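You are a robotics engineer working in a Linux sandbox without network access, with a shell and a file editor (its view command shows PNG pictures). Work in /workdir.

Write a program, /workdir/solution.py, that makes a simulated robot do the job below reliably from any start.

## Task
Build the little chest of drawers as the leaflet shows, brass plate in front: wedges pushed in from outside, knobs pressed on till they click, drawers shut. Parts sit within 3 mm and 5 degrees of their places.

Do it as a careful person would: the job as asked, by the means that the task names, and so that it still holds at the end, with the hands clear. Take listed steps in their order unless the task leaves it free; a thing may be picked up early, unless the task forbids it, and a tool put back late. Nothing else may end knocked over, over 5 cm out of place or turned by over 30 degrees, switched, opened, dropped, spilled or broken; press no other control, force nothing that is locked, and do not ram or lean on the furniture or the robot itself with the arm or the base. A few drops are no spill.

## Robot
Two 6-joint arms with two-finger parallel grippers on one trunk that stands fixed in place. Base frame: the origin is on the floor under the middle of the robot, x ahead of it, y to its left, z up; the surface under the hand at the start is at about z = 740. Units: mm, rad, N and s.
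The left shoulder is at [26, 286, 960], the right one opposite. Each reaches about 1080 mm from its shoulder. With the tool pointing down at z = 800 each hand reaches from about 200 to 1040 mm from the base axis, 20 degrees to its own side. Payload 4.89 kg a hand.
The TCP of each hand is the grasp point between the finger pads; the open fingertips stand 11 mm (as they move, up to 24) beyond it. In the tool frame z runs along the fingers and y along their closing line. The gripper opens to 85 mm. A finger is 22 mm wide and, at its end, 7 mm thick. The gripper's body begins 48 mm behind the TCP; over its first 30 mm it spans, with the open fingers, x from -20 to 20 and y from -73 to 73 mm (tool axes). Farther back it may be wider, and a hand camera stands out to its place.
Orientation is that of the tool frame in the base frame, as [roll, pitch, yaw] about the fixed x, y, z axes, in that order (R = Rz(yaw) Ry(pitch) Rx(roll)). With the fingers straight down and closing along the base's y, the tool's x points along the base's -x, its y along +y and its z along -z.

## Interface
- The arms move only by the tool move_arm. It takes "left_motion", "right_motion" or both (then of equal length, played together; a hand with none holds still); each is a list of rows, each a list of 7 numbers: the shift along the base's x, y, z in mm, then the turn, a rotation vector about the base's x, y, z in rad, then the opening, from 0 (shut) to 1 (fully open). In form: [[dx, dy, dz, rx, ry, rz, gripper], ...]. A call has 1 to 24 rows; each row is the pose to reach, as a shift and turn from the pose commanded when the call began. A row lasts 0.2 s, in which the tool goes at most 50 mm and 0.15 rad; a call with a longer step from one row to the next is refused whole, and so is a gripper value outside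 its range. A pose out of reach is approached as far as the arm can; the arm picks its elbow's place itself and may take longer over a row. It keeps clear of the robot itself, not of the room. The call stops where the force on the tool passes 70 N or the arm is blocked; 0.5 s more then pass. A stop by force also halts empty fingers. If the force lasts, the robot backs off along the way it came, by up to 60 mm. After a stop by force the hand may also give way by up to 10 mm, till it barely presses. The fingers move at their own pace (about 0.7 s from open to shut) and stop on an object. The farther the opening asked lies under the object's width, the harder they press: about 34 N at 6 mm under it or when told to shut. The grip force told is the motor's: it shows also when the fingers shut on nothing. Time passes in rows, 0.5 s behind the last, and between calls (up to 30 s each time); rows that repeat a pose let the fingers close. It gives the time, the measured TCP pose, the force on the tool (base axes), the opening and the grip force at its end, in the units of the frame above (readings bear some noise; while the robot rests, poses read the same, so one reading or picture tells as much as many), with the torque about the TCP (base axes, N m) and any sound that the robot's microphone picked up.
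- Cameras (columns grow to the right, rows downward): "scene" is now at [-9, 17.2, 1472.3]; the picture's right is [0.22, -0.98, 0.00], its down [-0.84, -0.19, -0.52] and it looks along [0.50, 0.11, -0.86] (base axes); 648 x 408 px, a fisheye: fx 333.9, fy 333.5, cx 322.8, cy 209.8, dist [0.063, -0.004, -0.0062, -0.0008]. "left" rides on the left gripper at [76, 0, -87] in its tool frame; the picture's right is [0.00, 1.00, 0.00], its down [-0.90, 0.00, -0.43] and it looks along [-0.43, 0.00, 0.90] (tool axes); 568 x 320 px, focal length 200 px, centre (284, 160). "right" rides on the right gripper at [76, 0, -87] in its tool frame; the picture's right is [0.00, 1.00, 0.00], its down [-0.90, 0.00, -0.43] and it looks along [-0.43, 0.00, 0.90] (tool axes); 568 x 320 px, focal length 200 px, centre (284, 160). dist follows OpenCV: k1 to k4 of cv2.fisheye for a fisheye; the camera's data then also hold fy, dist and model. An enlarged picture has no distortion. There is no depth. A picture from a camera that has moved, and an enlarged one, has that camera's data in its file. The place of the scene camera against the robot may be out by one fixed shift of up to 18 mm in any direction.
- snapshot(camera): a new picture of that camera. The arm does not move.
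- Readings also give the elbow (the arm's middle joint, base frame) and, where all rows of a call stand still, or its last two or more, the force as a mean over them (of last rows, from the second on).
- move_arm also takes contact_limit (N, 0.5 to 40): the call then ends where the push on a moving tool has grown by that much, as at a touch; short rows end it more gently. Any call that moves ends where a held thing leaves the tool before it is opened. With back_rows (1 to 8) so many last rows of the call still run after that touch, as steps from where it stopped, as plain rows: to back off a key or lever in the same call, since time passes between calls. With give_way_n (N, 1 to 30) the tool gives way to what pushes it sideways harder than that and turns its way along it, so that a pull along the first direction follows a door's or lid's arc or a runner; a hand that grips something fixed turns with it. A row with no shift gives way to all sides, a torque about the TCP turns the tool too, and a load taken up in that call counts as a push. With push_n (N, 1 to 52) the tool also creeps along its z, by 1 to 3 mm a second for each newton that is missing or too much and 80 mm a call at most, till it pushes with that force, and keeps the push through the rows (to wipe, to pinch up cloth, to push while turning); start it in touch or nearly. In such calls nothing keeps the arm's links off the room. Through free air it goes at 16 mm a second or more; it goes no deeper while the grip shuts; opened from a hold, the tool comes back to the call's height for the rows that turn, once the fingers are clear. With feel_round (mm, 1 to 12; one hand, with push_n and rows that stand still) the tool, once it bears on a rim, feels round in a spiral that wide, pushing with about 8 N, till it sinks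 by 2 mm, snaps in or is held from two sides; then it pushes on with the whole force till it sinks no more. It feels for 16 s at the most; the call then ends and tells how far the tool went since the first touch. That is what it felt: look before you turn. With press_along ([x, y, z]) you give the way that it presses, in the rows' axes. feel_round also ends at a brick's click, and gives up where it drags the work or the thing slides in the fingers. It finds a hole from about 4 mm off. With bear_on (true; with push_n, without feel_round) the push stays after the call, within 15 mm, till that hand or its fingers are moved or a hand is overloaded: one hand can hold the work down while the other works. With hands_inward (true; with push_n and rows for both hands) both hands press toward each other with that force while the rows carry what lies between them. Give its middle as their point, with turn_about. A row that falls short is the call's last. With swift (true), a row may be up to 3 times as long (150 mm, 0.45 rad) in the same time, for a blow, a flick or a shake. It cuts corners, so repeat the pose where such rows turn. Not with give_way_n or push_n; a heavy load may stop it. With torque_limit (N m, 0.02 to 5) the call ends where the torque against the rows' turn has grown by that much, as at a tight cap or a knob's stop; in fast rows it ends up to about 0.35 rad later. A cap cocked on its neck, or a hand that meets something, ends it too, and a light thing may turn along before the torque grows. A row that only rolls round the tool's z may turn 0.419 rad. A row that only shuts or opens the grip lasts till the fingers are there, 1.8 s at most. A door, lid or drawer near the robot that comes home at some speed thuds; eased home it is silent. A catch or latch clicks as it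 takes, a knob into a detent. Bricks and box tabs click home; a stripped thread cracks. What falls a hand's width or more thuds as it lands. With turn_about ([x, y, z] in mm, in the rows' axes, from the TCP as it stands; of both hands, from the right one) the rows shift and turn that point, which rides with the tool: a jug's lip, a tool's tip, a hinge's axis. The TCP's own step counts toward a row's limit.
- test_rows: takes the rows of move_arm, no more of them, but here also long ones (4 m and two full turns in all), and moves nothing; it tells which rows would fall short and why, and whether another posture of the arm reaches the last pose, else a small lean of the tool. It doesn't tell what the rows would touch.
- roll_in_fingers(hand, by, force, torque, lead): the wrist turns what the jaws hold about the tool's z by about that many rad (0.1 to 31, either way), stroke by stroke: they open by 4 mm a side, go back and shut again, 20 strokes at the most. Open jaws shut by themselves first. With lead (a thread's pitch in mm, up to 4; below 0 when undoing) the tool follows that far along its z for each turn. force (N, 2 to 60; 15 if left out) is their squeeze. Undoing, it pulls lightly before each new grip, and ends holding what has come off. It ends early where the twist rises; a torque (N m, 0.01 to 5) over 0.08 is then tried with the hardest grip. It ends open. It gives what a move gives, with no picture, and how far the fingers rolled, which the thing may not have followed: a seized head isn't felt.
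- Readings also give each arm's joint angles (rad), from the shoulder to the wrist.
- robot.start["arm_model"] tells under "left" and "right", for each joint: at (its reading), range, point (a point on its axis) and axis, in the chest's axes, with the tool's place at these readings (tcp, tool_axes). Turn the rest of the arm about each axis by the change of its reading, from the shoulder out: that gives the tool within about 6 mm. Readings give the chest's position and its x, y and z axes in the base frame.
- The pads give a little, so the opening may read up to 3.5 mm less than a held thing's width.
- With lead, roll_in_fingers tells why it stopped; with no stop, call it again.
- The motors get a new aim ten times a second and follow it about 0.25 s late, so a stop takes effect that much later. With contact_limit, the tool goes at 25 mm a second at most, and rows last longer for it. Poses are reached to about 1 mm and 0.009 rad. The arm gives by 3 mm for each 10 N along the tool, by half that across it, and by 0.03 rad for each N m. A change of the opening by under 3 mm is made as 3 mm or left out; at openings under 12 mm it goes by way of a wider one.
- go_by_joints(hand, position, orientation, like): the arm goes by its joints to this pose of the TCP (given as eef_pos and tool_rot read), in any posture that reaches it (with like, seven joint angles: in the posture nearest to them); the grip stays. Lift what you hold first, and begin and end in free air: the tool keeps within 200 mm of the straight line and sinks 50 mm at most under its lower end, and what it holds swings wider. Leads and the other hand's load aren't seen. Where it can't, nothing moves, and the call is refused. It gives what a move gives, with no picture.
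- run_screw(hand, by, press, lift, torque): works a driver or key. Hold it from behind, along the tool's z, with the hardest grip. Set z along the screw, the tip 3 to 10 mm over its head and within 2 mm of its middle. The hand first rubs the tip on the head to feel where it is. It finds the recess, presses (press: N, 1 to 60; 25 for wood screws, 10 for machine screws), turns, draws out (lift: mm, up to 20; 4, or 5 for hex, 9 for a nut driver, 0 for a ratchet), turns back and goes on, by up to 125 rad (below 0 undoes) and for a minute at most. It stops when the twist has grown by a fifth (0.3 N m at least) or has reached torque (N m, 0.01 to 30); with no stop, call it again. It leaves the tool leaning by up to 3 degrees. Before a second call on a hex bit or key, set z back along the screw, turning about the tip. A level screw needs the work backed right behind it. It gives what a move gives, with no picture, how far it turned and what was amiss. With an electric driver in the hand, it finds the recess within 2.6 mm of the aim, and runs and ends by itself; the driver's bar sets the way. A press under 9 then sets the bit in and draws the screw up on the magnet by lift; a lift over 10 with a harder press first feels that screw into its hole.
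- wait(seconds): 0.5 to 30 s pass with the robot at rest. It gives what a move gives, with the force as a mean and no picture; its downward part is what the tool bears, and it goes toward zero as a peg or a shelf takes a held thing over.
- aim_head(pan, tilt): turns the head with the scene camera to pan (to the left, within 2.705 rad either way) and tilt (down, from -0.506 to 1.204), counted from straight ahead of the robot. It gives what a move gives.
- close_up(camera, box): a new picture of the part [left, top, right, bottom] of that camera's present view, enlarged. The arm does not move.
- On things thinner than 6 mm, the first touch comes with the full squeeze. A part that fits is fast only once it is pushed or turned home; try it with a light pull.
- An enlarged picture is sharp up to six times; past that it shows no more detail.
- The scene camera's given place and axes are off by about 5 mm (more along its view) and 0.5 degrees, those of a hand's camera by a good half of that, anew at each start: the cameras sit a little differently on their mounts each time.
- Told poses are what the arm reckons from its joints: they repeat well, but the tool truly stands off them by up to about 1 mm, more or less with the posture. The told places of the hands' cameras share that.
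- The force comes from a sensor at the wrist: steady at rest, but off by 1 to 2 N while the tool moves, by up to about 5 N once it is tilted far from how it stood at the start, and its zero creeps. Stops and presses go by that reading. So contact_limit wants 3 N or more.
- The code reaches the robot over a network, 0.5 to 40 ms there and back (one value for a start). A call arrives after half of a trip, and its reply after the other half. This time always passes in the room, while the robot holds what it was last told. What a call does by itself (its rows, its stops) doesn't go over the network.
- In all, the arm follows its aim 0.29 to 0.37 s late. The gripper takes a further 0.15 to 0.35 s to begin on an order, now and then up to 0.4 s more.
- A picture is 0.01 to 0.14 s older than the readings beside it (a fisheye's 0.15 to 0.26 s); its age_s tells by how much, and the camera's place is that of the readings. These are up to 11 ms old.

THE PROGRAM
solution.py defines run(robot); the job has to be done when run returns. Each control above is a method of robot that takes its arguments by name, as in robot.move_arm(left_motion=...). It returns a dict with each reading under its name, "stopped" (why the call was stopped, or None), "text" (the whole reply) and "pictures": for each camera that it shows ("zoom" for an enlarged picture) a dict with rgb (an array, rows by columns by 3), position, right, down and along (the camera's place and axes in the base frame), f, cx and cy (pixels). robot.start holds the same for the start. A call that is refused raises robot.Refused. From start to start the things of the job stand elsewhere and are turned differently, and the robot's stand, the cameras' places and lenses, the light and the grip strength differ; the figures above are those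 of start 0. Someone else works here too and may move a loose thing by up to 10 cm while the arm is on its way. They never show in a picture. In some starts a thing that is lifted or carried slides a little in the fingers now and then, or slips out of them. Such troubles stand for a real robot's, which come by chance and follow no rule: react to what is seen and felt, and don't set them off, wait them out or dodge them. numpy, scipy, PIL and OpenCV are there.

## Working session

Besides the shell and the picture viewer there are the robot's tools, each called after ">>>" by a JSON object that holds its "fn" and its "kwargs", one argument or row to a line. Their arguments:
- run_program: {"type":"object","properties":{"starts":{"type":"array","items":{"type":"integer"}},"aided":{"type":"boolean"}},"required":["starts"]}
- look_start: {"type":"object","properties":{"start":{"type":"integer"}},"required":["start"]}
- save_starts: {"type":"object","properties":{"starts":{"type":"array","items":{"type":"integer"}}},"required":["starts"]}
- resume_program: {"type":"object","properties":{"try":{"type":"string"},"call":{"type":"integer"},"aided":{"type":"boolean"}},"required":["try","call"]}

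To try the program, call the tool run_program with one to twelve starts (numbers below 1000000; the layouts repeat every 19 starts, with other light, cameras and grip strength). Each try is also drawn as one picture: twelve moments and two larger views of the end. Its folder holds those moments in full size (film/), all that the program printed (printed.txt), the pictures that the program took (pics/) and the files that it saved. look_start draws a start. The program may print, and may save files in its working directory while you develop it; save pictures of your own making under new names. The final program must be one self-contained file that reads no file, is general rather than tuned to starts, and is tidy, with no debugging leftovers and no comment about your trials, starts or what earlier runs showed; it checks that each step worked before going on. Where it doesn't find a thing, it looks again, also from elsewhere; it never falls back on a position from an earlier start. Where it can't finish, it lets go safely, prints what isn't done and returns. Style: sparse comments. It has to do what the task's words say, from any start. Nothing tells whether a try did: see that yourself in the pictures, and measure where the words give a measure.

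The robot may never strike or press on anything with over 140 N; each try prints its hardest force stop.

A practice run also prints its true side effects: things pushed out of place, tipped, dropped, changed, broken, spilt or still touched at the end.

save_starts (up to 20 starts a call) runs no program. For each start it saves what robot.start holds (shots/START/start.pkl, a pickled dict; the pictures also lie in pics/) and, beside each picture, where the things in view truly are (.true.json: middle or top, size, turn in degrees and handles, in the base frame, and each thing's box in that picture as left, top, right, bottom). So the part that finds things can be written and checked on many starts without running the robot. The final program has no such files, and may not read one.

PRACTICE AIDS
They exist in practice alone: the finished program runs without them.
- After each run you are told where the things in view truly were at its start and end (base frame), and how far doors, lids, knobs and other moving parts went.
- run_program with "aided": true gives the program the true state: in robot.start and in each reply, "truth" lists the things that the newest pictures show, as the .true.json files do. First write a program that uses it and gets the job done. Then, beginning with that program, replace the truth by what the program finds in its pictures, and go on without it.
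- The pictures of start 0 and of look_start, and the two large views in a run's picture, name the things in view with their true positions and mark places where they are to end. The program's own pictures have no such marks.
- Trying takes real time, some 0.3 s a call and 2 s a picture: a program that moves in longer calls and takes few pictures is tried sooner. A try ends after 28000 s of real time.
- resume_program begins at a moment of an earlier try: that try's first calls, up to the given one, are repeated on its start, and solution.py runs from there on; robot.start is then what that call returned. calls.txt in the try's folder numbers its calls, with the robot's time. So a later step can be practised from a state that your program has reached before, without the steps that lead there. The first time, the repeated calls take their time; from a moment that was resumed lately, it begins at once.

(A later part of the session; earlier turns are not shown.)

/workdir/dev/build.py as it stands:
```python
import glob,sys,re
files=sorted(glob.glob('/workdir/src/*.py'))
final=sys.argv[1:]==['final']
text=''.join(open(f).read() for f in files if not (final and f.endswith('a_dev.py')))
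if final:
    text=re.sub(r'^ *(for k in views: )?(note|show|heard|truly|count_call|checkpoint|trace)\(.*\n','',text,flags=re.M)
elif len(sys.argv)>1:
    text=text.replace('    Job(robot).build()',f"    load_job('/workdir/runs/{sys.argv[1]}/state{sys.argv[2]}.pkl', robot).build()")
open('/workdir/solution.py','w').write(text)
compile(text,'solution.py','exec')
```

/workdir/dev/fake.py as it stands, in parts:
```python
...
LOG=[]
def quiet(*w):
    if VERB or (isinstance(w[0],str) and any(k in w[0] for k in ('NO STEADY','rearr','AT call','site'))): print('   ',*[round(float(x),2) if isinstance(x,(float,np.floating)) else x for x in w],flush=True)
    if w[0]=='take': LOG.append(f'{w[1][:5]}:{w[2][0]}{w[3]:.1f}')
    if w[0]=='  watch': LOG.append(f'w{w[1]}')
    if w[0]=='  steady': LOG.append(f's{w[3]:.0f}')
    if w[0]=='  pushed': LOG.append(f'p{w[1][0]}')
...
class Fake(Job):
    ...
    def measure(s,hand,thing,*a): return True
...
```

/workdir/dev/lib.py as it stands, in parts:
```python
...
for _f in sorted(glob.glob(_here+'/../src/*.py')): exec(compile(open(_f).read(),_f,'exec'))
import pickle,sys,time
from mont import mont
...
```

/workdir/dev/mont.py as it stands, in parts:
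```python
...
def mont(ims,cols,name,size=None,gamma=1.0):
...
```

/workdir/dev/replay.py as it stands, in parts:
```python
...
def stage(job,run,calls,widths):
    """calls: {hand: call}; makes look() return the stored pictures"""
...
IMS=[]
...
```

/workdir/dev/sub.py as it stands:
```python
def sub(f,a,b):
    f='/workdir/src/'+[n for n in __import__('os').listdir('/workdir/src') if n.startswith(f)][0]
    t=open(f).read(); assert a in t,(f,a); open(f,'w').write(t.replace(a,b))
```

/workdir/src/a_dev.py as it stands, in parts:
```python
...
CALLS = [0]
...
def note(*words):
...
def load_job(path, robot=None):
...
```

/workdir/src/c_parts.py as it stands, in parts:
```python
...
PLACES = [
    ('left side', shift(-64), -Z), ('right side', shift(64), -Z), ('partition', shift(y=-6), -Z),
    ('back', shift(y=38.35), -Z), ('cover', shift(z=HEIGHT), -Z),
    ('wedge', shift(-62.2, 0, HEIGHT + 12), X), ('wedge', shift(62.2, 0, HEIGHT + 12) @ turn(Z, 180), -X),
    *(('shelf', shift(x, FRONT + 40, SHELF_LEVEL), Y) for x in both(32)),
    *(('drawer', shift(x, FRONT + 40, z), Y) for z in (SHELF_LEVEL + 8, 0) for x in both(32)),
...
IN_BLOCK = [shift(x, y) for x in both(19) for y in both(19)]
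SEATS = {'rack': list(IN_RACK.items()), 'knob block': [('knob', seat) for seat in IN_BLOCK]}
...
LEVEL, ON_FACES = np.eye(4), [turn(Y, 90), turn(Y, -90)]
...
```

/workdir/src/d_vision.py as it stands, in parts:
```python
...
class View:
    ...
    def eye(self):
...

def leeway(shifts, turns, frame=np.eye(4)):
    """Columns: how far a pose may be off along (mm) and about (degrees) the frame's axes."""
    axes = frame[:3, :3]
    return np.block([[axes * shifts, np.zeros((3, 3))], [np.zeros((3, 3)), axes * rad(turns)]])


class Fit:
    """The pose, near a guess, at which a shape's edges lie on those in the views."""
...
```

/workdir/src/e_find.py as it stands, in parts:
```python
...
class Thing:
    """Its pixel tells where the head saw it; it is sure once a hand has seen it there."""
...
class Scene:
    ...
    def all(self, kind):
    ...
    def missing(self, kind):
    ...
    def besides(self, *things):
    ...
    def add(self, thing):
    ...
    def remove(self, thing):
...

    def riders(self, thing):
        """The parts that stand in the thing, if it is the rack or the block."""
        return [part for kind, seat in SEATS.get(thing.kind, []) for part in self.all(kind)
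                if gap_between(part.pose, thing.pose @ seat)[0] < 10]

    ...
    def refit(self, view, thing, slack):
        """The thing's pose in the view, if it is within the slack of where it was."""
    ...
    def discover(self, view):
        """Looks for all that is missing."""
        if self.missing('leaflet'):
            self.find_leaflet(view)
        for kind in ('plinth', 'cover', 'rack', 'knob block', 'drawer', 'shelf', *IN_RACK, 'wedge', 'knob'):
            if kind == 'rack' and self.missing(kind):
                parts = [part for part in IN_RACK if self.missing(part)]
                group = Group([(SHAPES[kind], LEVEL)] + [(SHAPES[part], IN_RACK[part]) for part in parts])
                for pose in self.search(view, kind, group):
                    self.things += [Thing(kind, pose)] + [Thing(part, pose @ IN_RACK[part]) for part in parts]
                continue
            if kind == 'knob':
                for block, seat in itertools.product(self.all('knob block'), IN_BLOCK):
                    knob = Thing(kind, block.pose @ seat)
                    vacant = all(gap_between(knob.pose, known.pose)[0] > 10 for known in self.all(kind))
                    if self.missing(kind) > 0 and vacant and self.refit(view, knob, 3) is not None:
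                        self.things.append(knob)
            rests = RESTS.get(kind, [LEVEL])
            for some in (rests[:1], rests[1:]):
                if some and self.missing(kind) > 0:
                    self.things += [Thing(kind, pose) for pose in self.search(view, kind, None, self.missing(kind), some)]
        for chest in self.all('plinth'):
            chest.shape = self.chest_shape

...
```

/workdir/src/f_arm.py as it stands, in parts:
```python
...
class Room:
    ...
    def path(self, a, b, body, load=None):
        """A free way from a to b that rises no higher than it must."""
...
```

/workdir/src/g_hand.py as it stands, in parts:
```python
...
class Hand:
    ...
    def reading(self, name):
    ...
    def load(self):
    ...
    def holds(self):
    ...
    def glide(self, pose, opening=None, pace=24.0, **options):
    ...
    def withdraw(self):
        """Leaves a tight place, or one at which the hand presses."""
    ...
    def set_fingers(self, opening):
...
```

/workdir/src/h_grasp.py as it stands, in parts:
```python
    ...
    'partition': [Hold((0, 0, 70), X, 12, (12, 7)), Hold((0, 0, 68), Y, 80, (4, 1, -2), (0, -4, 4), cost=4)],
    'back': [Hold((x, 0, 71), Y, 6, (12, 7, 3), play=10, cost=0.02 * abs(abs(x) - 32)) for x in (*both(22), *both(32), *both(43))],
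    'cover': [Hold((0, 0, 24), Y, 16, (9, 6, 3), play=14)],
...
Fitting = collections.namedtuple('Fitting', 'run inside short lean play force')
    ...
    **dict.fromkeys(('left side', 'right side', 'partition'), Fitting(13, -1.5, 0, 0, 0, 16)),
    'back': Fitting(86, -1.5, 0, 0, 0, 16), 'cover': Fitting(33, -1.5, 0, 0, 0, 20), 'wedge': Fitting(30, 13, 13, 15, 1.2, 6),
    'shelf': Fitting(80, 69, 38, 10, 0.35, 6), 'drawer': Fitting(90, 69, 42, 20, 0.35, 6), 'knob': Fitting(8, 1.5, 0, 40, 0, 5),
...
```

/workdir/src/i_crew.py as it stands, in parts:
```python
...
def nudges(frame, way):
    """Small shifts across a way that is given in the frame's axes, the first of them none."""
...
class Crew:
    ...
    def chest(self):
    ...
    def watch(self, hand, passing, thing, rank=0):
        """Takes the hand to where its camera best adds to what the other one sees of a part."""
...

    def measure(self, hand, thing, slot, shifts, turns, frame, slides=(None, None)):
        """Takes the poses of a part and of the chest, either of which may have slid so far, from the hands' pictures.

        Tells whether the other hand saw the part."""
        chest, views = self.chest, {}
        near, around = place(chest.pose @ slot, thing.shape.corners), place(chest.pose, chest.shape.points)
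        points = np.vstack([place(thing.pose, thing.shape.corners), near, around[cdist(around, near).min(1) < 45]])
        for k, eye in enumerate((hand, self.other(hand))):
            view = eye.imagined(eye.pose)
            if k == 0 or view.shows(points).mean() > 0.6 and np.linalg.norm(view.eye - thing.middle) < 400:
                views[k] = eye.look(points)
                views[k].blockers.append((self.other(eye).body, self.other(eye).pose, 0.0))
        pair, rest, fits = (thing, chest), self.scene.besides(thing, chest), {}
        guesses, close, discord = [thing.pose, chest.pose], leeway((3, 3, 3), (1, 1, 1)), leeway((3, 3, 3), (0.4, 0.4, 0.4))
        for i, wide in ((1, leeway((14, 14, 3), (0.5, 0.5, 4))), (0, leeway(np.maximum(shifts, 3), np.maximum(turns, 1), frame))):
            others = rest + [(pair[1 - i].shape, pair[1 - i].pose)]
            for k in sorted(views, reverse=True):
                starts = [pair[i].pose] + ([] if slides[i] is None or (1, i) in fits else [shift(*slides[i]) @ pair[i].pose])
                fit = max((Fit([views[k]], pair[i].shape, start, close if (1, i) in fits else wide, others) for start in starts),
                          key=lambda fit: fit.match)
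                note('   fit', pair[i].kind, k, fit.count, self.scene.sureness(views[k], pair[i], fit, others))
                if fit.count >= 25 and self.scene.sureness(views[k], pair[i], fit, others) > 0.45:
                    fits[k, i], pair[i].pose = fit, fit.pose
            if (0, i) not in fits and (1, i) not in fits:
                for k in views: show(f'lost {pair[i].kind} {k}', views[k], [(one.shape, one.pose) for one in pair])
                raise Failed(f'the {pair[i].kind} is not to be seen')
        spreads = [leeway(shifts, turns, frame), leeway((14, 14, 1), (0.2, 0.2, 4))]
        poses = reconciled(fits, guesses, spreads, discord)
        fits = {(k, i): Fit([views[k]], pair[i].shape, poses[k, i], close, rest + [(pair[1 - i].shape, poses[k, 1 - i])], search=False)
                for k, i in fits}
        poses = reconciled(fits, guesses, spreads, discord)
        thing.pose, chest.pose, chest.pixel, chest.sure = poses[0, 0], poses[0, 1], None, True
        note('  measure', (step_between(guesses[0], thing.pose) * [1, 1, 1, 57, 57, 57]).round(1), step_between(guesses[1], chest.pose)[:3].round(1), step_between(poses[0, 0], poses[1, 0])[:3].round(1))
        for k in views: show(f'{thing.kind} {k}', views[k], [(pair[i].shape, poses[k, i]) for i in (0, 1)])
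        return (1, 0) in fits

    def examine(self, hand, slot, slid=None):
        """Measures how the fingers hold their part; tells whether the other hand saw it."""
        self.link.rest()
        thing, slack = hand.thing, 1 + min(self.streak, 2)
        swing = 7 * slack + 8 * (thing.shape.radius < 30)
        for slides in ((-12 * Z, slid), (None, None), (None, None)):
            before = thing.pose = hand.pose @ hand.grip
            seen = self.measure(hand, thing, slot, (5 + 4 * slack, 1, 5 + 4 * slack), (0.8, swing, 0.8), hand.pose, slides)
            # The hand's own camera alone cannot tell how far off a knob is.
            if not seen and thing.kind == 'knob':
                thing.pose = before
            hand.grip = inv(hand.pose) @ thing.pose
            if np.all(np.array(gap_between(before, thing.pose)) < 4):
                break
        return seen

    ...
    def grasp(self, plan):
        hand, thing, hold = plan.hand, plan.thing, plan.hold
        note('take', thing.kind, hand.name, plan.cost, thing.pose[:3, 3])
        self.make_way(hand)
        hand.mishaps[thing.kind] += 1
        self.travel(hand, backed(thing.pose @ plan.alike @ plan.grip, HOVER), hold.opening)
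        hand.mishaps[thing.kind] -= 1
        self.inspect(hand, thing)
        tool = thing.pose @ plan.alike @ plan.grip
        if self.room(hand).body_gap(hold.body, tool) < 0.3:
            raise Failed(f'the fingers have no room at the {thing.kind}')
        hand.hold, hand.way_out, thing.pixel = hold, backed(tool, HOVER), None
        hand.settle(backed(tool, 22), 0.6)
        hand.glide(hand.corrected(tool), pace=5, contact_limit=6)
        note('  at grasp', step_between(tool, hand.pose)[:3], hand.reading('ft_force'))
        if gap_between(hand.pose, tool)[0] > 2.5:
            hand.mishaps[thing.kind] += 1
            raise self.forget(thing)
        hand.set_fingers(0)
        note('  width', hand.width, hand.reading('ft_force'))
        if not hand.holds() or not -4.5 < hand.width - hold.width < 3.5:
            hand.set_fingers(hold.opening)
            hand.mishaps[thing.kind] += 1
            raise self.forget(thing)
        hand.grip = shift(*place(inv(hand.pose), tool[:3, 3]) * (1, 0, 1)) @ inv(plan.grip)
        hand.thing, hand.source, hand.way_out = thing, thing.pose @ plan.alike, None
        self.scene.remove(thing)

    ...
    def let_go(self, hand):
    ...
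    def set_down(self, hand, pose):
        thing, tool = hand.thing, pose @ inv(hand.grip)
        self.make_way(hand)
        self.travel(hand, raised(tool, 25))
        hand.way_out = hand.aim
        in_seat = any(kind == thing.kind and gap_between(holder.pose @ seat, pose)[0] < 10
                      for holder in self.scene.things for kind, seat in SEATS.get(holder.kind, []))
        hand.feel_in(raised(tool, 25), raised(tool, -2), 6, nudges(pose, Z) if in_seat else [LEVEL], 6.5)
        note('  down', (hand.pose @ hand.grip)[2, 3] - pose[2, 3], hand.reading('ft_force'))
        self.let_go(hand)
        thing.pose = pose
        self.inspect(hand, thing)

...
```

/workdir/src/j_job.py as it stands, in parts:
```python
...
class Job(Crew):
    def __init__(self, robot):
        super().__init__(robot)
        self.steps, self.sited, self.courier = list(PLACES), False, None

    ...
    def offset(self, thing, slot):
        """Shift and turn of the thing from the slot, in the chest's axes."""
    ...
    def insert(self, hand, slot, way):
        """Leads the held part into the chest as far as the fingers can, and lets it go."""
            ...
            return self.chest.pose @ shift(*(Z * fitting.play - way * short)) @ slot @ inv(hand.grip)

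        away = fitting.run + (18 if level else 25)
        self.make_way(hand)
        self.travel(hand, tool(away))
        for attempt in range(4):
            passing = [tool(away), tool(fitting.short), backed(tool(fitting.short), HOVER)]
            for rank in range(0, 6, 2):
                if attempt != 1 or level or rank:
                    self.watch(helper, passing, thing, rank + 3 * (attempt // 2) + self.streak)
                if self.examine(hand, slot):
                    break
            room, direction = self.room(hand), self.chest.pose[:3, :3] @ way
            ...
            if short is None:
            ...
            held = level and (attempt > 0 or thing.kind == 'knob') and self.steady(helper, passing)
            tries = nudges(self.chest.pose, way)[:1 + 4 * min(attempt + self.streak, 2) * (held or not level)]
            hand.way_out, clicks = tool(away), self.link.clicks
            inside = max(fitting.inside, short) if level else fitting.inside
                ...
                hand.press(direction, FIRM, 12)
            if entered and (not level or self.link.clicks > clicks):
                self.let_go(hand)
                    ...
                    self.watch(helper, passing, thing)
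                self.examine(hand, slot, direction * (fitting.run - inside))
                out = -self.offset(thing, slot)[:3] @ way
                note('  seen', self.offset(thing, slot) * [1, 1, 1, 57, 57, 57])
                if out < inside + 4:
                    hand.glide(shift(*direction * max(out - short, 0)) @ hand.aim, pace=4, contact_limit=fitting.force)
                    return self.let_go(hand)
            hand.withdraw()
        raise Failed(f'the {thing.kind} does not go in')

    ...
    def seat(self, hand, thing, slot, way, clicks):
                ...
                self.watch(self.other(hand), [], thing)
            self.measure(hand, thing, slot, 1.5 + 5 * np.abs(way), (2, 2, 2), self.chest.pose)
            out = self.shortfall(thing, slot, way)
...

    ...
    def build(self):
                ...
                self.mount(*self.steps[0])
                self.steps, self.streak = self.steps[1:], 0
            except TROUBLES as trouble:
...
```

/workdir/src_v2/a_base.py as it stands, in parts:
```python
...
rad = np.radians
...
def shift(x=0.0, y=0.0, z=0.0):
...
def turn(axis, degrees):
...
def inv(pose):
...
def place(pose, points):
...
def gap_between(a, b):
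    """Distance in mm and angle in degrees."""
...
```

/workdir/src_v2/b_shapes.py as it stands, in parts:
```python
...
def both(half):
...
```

```bash
cd /workdir; cat > /tmp/e1.py <<'EOF'
import sys; sys.path.insert(0,'dev')
from sub import sub
sub('d_', '''def leeway(shifts, turns, frame=np.eye(4)):
    """Columns: how far a pose may be off along (mm) and about (degrees) the frame's axes."""
    axes = frame[:3, :3]
    return np.block([[axes * shifts, np.zeros((3, 3))], [np.zeros((3, 3)), axes * rad(turns)]])
''', '''def leeway(shifts, turns, frame=np.eye(4), lever=np.zeros(3)):
    """Columns: how far a pose at the lever's end may be off along (mm) and about (degrees) the frame's axes."""
    axes = frame[:3, :3]
    return np.block([[axes * shifts, np.cross((axes * rad(turns)).T, lever).T], [np.zeros((3, 3)), axes * rad(turns)]])
''')
sub('e_', '''            if kind == 'knob':
                for block, seat in itertools.product(self.all('knob block'), IN_BLOCK):
                    knob = Thing(kind, block.pose @ seat)
                    vacant = all(gap_between(knob.pose, known.pose)[0] > 10 for known in self.all(kind))
                    if self.missing(kind) > 0 and vacant and self.refit(view, knob, 3) is not None:
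                        self.things.append(knob)
''', '''            for seat in self.seats(kind):
                vacant = all(gap_between(seat, known.pose)[0] > 10 for known in self.all(kind))
                if self.missing(kind) > 0 and vacant and self.refit(view, Thing(kind, seat), 3) is not None:
                    self.things.append(Thing(kind, seat))
''')
sub('e_', '''    def riders(self, thing):''', '''    def seats(self, kind):
        return [holder.pose @ seat for holder in self.things for rider, seat in SEATS.get(holder.kind, []) if rider == kind]

    def riders(self, thing):''')
sub('i_', '''        in_seat = any(kind == thing.kind and gap_between(holder.pose @ seat, pose)[0] < 10
                      for holder in self.scene.things for kind, seat in SEATS.get(holder.kind, []))
''', '''        in_seat = any(gap_between(seat, pose)[0] < 10 for seat in self.scene.seats(thing.kind))
''')
# measure
sub('i_', '''    def measure(self, hand, thing, slot, shifts, turns, frame, slides=(None, None)):
        """Takes the poses of a part and of the chest, either of which may have slid so far, from the hands' pictures.
''', '''    def measure(self, hand, thing, slot, shifts, turns, frame, slips=((), ())):
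        """Takes the poses of a part and of the chest, either of which may have made one of its slips, from the hands' pictures.
''')
sub('i_', '''        for i, wide in ((1, leeway((14, 14, 3), (0.5, 0.5, 4))), (0, leeway(np.maximum(shifts, 3), np.maximum(turns, 1), frame))):
''', '''        lever = (thing.pose - frame)[:3, 3]
        for i, wide in ((1, leeway((14, 14, 3), (0.5, 0.5, 4))), (0, leeway(np.maximum(shifts, 3), np.maximum(turns, 1), frame, lever))):
''')
sub('i_', '''                starts = [pair[i].pose] + ([] if slides[i] is None or (1, i) in fits else [shift(*slides[i]) @ pair[i].pose])
                fit = max((Fit([views[k]], pair[i].shape, start, close if (1, i) in fits else wide, others) for start in starts),
                          key=lambda fit: fit.match)
                note('   fit', pair[i].kind, k, fit.count, self.scene.sureness(views[k], pair[i], fit, others))
                if fit.count >= 25 and self.scene.sureness(views[k], pair[i], fit, others) > 0.45:
''', '''                starts, spread = ([LEVEL], close) if (1, i) in fits else ([LEVEL, *slips[i]], wide)
                tried = [Fit([views[k]], pair[i].shape, start @ pair[i].pose, spread, others) for start in starts]
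                sureness = [self.scene.sureness(views[k], pair[i], fit, others) * (fit.count >= 25) for fit in tried]
                fit = tried[np.argmax(np.add(sureness, 0.03 * (np.arange(len(tried)) == 0)))]
                note('   fit', pair[i].kind, k, fit.count, np.array(sureness))
                if max(sureness) > 0.45:
''')
sub('i_', '''        spreads = [leeway(shifts, turns, frame), leeway((14, 14, 1), (0.2, 0.2, 4))]''', '''        spreads = [leeway(shifts, turns, frame, lever), leeway((14, 14, 1), (0.2, 0.2, 4))]''')
sub('i_', '''    def examine(self, hand, slot, slid=None):
        """Measures how the fingers hold their part; tells whether the other hand saw it."""
        self.link.rest()
        thing, slack = hand.thing, 1 + min(self.streak, 2)
        swing = 7 * slack + 8 * (thing.shape.radius < 30)
        for slides in ((-12 * Z, slid), (None, None), (None, None)):
            before = thing.pose = hand.pose @ hand.grip
            seen = self.measure(hand, thing, slot, (5 + 4 * slack, 1, 5 + 4 * slack), (0.8, swing, 0.8), hand.pose, slides)
            # The hand's own camera alone cannot tell how far off a knob is.
            if not seen and thing.kind == 'knob':
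                thing.pose = before
''', '''    def examine(self, hand, slot, shoves=()):
        """Measures how the fingers hold their part, which takes the other hand's view; tells whether that showed it."""
        self.link.rest()
        thing, pinch, slack = hand.thing, hand.pose @ shift(z=12), 9 + 4 * min(self.streak, 2)
        slips = [shift(z=-12)] + [pinch @ turn(Y, angle) @ inv(pinch) for angle in (*both(14), *both(28))]
        for starts in ((slips, shoves), ((), ()), ((), ())):
            before = thing.pose = hand.pose @ hand.grip
            seen = self.measure(hand, thing, slot, (slack, 1, slack), (0.8, 8, 0.8), pinch, starts)
            if not seen:
                thing.pose = before
''')
sub('i_', '''        hand.set_fingers(0)
        note('  width', hand.width, hand.reading('ft_force'))
        if not hand.holds() or not -4.5 < hand.width - hold.width < 3.5:
''', '''        # Shutting on nothing would drive the fingertips into the table.
        hand.set_fingers(max(hold.width - 7, 0))
        note('  width', hand.width, hand.reading('ft_force'))
        if not hand.holds() or not -4.5 < hand.width - hold.width < 3.5:
''')
sub('i_', '''        hand.thing, hand.source, hand.way_out = thing, thing.pose @ plan.alike, None
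''', '''        hand.thing, hand.source, hand.way_out, hand.opening = thing, thing.pose @ plan.alike, None, 0
''')
sub('h_', "'back': Fitting(86, -1.5, 0, 0, 0, 16)", "'back': Fitting(86, 78.5, 0, 0, 0, 16)")
sub('h_', "cost=0.02 * abs(abs(x) - 32)) for x in (*both(22), *both(32), *both(43))]", "cost=0.03 * abs(x) - 0.6) for x in (*both(22), *both(32), *both(43))]")
sub('j_', '''        self.steps, self.sited, self.courier = list(PLACES), False, None''', '''        self.steps, self.sited, self.courier, self.misses = list(PLACES), False, None, 0''')
sub('j_', '''                if attempt != 1 or level or rank:
                    self.watch(helper, passing, thing, rank + 3 * (attempt // 2) + self.streak)
''', '''                self.watch(helper, passing, thing, rank + 3 * (attempt // 2) + self.streak)
''')
sub('j_', '''            tries = nudges(self.chest.pose, way)[:1 + 4 * min(attempt + self.streak, 2) * (held or not level)]
''', '''            tries = np.roll(nudges(self.chest.pose, way), min(1 - self.misses, 0), axis=0)[:1 + 4 * min(self.misses, 2) * (held or not level)]
''')
sub('j_', '''            if entered and (not level or self.link.clicks > clicks):''', '''            if entered and (inside < 0 or self.link.clicks > clicks):''')
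sub('j_', '''                self.examine(hand, slot, direction * (fitting.run - inside))
                out = -self.offset(thing, slot)[:3] @ way
                note('  seen', self.offset(thing, slot) * [1, 1, 1, 57, 57, 57])
                if out < inside + 4:
                    hand.glide(shift(*direction * max(out - short, 0)) @ hand.aim, pace=4, contact_limit=fitting.force)
                    return self.let_go(hand)
            hand.withdraw()
''', '''                self.examine(hand, slot, [shift(*direction * (fitting.run - inside))] * level)
                out = (place(self.chest.pose @ slot, thing.shape.corners) - place(thing.pose, thing.shape.corners)) @ direction
                note('  seen', self.offset(thing, slot) * [1, 1, 1, 57, 57, 57], out.min(), out.max(), inside)
                if (out.mean() if level else out.max()) < inside + 4:
                    rest = max(out.mean() - short, 0) if level else out.max() + 1.5
                    hand.glide(shift(*direction * rest) @ hand.aim, pace=4, contact_limit=fitting.force)
                    return self.let_go(hand)
            hand.withdraw()
            self.misses += 1
''')
sub('j_', '''            self.measure(hand, thing, slot, 1.5 + 5 * np.abs(way), (2, 2, 2), self.chest.pose)''',
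 '''            self.measure(hand, thing, slot, 1.5 + 5 * np.abs(way), (2, 2, 2), shift(*(thing.pose - self.chest.pose)[:3, 3]) @ self.chest.pose)''')
sub('j_', '''self.steps, self.streak = self.steps[1:], 0''', '''self.steps, self.streak, self.misses = self.steps[1:], 0, 0''')
EOF
python3 /tmp/e1.py && python3 dev/build.py; cat dev/t26.py
```

```text
from replay import *
run='018_start35'
job=load_job(f'runs/{run}/state501.pkl'); L,R=job.hands
kind,slot,way=job.steps[0]
th=[t for t in job.scene.all('knob') if t.pose[2,2]<.9][0]; job.scene.remove(th)
for a,b in ((534,535),(546,547)):
    stage(job,run,{L:a,R:b},{L:14.9,R:0})
    L.thing=th; L.grip=inv(L.pose)@job.chest.pose@shift(*-way*26)@slot
    print(job.examine(L,slot), job.offset(th,slot)*[1,1,1,57,57,57])
mont(IMS,4,'pics/m.png',500)
```

```bash
cd /workdir; sed -i 's/hand.pose @ shift(z=12), 9/hand.pose @ shift(z=16), 9/' src/i_crew.py; cat > dev/t28.py <<'EOF'
from replay import *
run='019_start46'
job=load_job(f'runs/{run}/state139.pkl'); L,R=job.hands
kind,slot,way=job.steps[0]
th=job.scene.all('back')[0]; job.scene.remove(th)
vp,poses=pickle.load(open(f'runs/{run}/seen/0157_back_0.pkl','rb'))
stage(job,run,{L:156,R:157},{L:6,R:85}); grip=inv(L.pose)@poses[0]
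for a,b in ((156,157),(165,166),(171,172)):
    stage(job,run,{L:a,R:b},{L:6,R:85})
    L.thing=th; L.grip=grip; t=time.time()
    print(job.examine(L,slot), job.offset(th,slot)*[1,1,1,57,57,57], time.time()-t)
    IMS[:]=IMS[:len(IMS)]
mont(IMS[-10:],4,'pics/m.png',450)
EOF
cd /workdir; timeout 300 python3 dev/t28.py;  sed -i 's#pics/m.png#pics/m2.png#' dev/t26.py; timeout 200 python3 dev/t26.py
```

```text
   fit plinth 1 1193 [0.63]
   fit plinth 0 653 [0.74]
   fit back 1 223 [0.71 0.72 0.3  0.71 0.13 0.21]
   fit back 0 64 [0.79]
  measure [ 0.3 -0.7  0.2  0.  -0.   0. ] [ 0.3 -0.8  0.3] [-0.2  1.1  0.1]
True [ -0.33   0.46 111.61  -0.01   0.58   0.12] 1.012899398803711
   fit plinth 1 1202 [0.63]
   fit plinth 0 665 [0.73]
   fit back 1 182 [0.3  0.26 0.23 0.18 0.71 0.11]
   fit back 0 68 [0.89]
  measure [ 26.1  28.7   2.6  25.5 -22.4  -0.2] [8.8 7.2 0.8] [-1.1  1.3 -0.1]
   fit plinth 1 1202 [0.63]
   fit plinth 0 657 [0.73]
   fit back 1 182 [0.71]
   fit back 0 68 [0.89]
  measure [ 0.1  0.   0.4  0.2 -0.1 -0. ] [0.1 0.  0.3] [-1.1  1.3 -0.4]
True [-27.77  -2.84 111.84   0.47  33.86  -1.71] 1.6961355209350586
   fit plinth 1 1192 [0.61]
   fit plinth 0 662 [0.72]
   fit back 1 167 [0.17 0.15 0.24 0.16 0.7  0.17]
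   fit back 0 60 [0.93]
  measure [ 26.2  28.8   2.5  25.8 -22.8  -0.1] [0.1 0.1 0.1] [-0.8  1.2 -0.5]
   fit plinth 1 1192 [0.61]
   fit plinth 0 657 [0.72]
   fit back 1 167 [0.7]
   fit back 0 67 [0.84]
  measure [ 0.2 -0.   0.3  0.2 -0.2 -0.1] [0.  0.  0.1] [-0.8  1.3 -0.7]
True [-27.81  -2.69 111.46   0.62  34.46  -1.68] 1.6427452564239502
   fit plinth 1 58 [0.68]
   fit plinth 0 263 [0.63]
   fit knob 1 112 [0.42 0.18 0.35 0.34 0.08 0.43]
   fit knob 0 115 [0.57 0.32 0.68 0.68 0.65 0.67]
  measure [  0.9  -0.1   3.9   4.2 -12.2  -0.2] [1.6 0.9 0. ] [-0.2 -0.6 -0.6]
False [ -0.38 -27.47   0.07   0.     0.16  -0.61]
   fit plinth 1 669 [0.58]
   fit plinth 0 275 [0.66]
   fit knob 1 79 [0.   0.71 0.13 0.42 0.04 0.01]
   fit knob 0 120 [0.54]
  measure [  2.6   2.2   0.8   4.1 -11.5   0.1] [0.5 0.6 0. ] [ 0.1 -1.1 -1. ]
   fit plinth 1 671 [0.58]
   fit plinth 0 272 [0.67]
   fit knob 1 81 [0.69]
   fit knob 0 116 [0.7]
  measure [ 0.1  0.1  0.3  0.8 -2.3 -0.1] [-0.  -0.1  0. ] [ 0.2 -1.6 -1.1]
True [ -0.22 -23.52   1.14  14.69   0.4    0.39]
```

```bash
cd /workdir; cat > /tmp/e2.py <<'EOF'
import sys; sys.path.insert(0,'dev')
from sub import sub
sub('e_', '''        return found[:count]
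''', '''        return [self.way_round(view, shape, pose) for pose in found[:count]]

    def way_round(self, view, shape, pose):
        """The pose or its half turn, whichever has more edges borne out: a side's grooves show on one face only."""
        fits = [Fit([view], shape, pose @ turn(Z, angle), leeway((2, 2, 1), (0, 0, 2)), self.besides(), False) for angle in (0, 180)]
        return max(fits, key=lambda fit: fit.count * (fit.match - 0.4)).pose
''')
sub('a_dev', '''        print(*[round(float(w), 2) if isinstance(w, (float, np.floating)) else w for w in words], flush=True)
''', '''        with open(LOG, 'a') as file:
            print(*[round(float(w), 2) if isinstance(w, (float, np.floating)) else w for w in words], file=file, flush=True)
''')
sub('a_dev', "RESUME = None\n", "RESUME = None\nLOG = 'log.txt'\n")
sub('a_dev', "note('  AT call', CALLS[0], type(trouble).__name__, where)", "note('SETBACK at call', CALLS[0], type(trouble).__name__, trouble, '|', where)")
EOF
python3 /tmp/e2.py; sed -i "s#^import pickle,sys,time#LOG='/dev/stdout'\nimport pickle,sys,time#" dev/lib.py; sed -i "s/'AT call'/'SETBACK'/; s/^LOG=\[\]/LOG=[]/" dev/fake.py; python3 dev/build.py; cat dev/t22.py; timeout 500 python3 dev/t22.py 0 4 10 | tail
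```

```text
import sys; sys.path.insert(0,'dev')
from lib import *
import lib
from truth import truth_items
lib.NOTES=False
for s in map(int,sys.argv[1:]):
    d=pickle.load(open(f'data/survey{s}.pkl','rb'))
    t=time.time()
    v=View(stitched(d['pics'][1:],900)); v.colours=Colours(v,table_tint(v.rgb))
    S=Scene(Table(v)); S.find_leaflet(v)
    pl=S.search(v,'plinth',rise=15)[0]
    pl=Fit([v],SHAPES['plinth'],pl,leeway((30,30,30),(0,0,2)),search=False).pose
    dz=758-pl[2,3]; v.pose=raised(v.pose,dz)
    S=Scene(Table(v)); S.discover(v)
    tr=truth_items(d['truth'])
    off=[p for k,p in tr if k=='plinth'][0][:3,3]-S.all('plinth')[0].pose[:3,3]
    errs=[]
    for k,p in tr:
        c=S.all(k)
        if not c: errs.append(k+' none'); continue
        th=min(c,key=lambda th:np.linalg.norm(th.middle+off-place(p,th.shape.middle)))
        e=np.linalg.norm(th.middle+off-place(p,th.shape.middle)); a=wrapped(heading_of(th.pose[:3,0])-heading_of(p[:3,0]),{'shelf':180,'cover':180,'knob':1}.get(k,360))
        if e>6 or abs(a)>4: errs.append(f'{k} {e:.0f} {a:.0f}')
    miss={k:S.missing(k) for k in S.wanted if S.missing(k)}
    # phantoms: ask for one more of each
    n=len(S.things); mm=min(S.table.margin(t.middle) for t in S.things)
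    for k in ('wedge','knob','drawer','shelf','back','partition','left side','cover'): S.wanted[k]+=1
    S.discover(v)
    print(s,'missing',miss,errs,'margin',round(mm),'phantoms',[(t.kind,t.middle.round()) for t in S.things[n:]],round(time.time()-t,1),flush=True)
0 missing {} [] margin 47 phantoms [('wedge', array([891., 384., 747.]))] 25.1
4 missing {} [] margin 47 phantoms [] 15.1
10 missing {} [] margin 44 phantoms [] 13.1
```

```bash
cd /workdir; (timeout 560 python3 dev/t22.py 1 2 3 5 6 7 8 9 > /tmp/f1.txt 2>&1 & timeout 560 python3 dev/t22.py 11 12 13 14 15 16 17 18 > /tmp/f2.txt 2>&1; wait); cat /tmp/f1.txt /tmp/f2.txt; timeout 200 python3 dev/fake.py 16
```

```text
1 missing {} [] margin 49 phantoms [] 21.9
2 missing {} [] margin 52 phantoms [] 20.2
3 missing {} [] margin 57 phantoms [] 18.2
5 missing {} ['left side 6 -1'] margin 54 phantoms [] 19.1
6 missing {} [] margin 51 phantoms [] 20.4
7 missing {} [] margin 43 phantoms [] 17.5
8 missing {} [] margin 39 phantoms [] 16.9
9 missing {} [] margin 38 phantoms [] 18.8
11 missing {} [] margin 41 phantoms [] 22.0
12 missing {} [] margin 32 phantoms [] 23.8
13 missing {} [] margin 38 phantoms [] 22.2
14 missing {} [] margin 57 phantoms [('wedge', array([887., 474., 747.]))] 35.3
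15 missing {} [] margin 54 phantoms [] 15.3
16 missing {} [] margin 54 phantoms [] 19.2
17 missing {} [] margin 55 phantoms [] 17.9
18 missing {} [] margin 52 phantoms [('wedge', array([838., 256., 747.]))] 23.3
===== 16
    site 6.59 []
    site at [704. 140. 758.] -70.11
      rearrange knob block inf 0.47 0.65
The chest is built.
cal4 cal4 plint:l0.2 | left :l1.9 w10 | right:l0.6 w14 | parti:l0.9 w11 | back:l2.9 w25 | cover:l0.2 w21 | wedge:l0.7 w22 s20 p10 w18 | wedge:l2.5 w9 s20 p10 w25 | shelf:l1.3 w10 p42 w4 | shelf:l1.2 w11 p42 w5 | drawe:l0.4 w13 p42 w2 | drawe:l0.4 w13 p42 w3 | drawe:l0.4 w9 p42 w2 | drawe:l0.4 w11 p42 w5 | knob :r0.7 knob:l3.2 w6 s0 w5 | knob:r2.4 w10 s0 w6 | knob:r2.4 w2 s0 w5 | knob:r2.4 w3 s0 w5
rows 2919 calls 341 cpu 36
```

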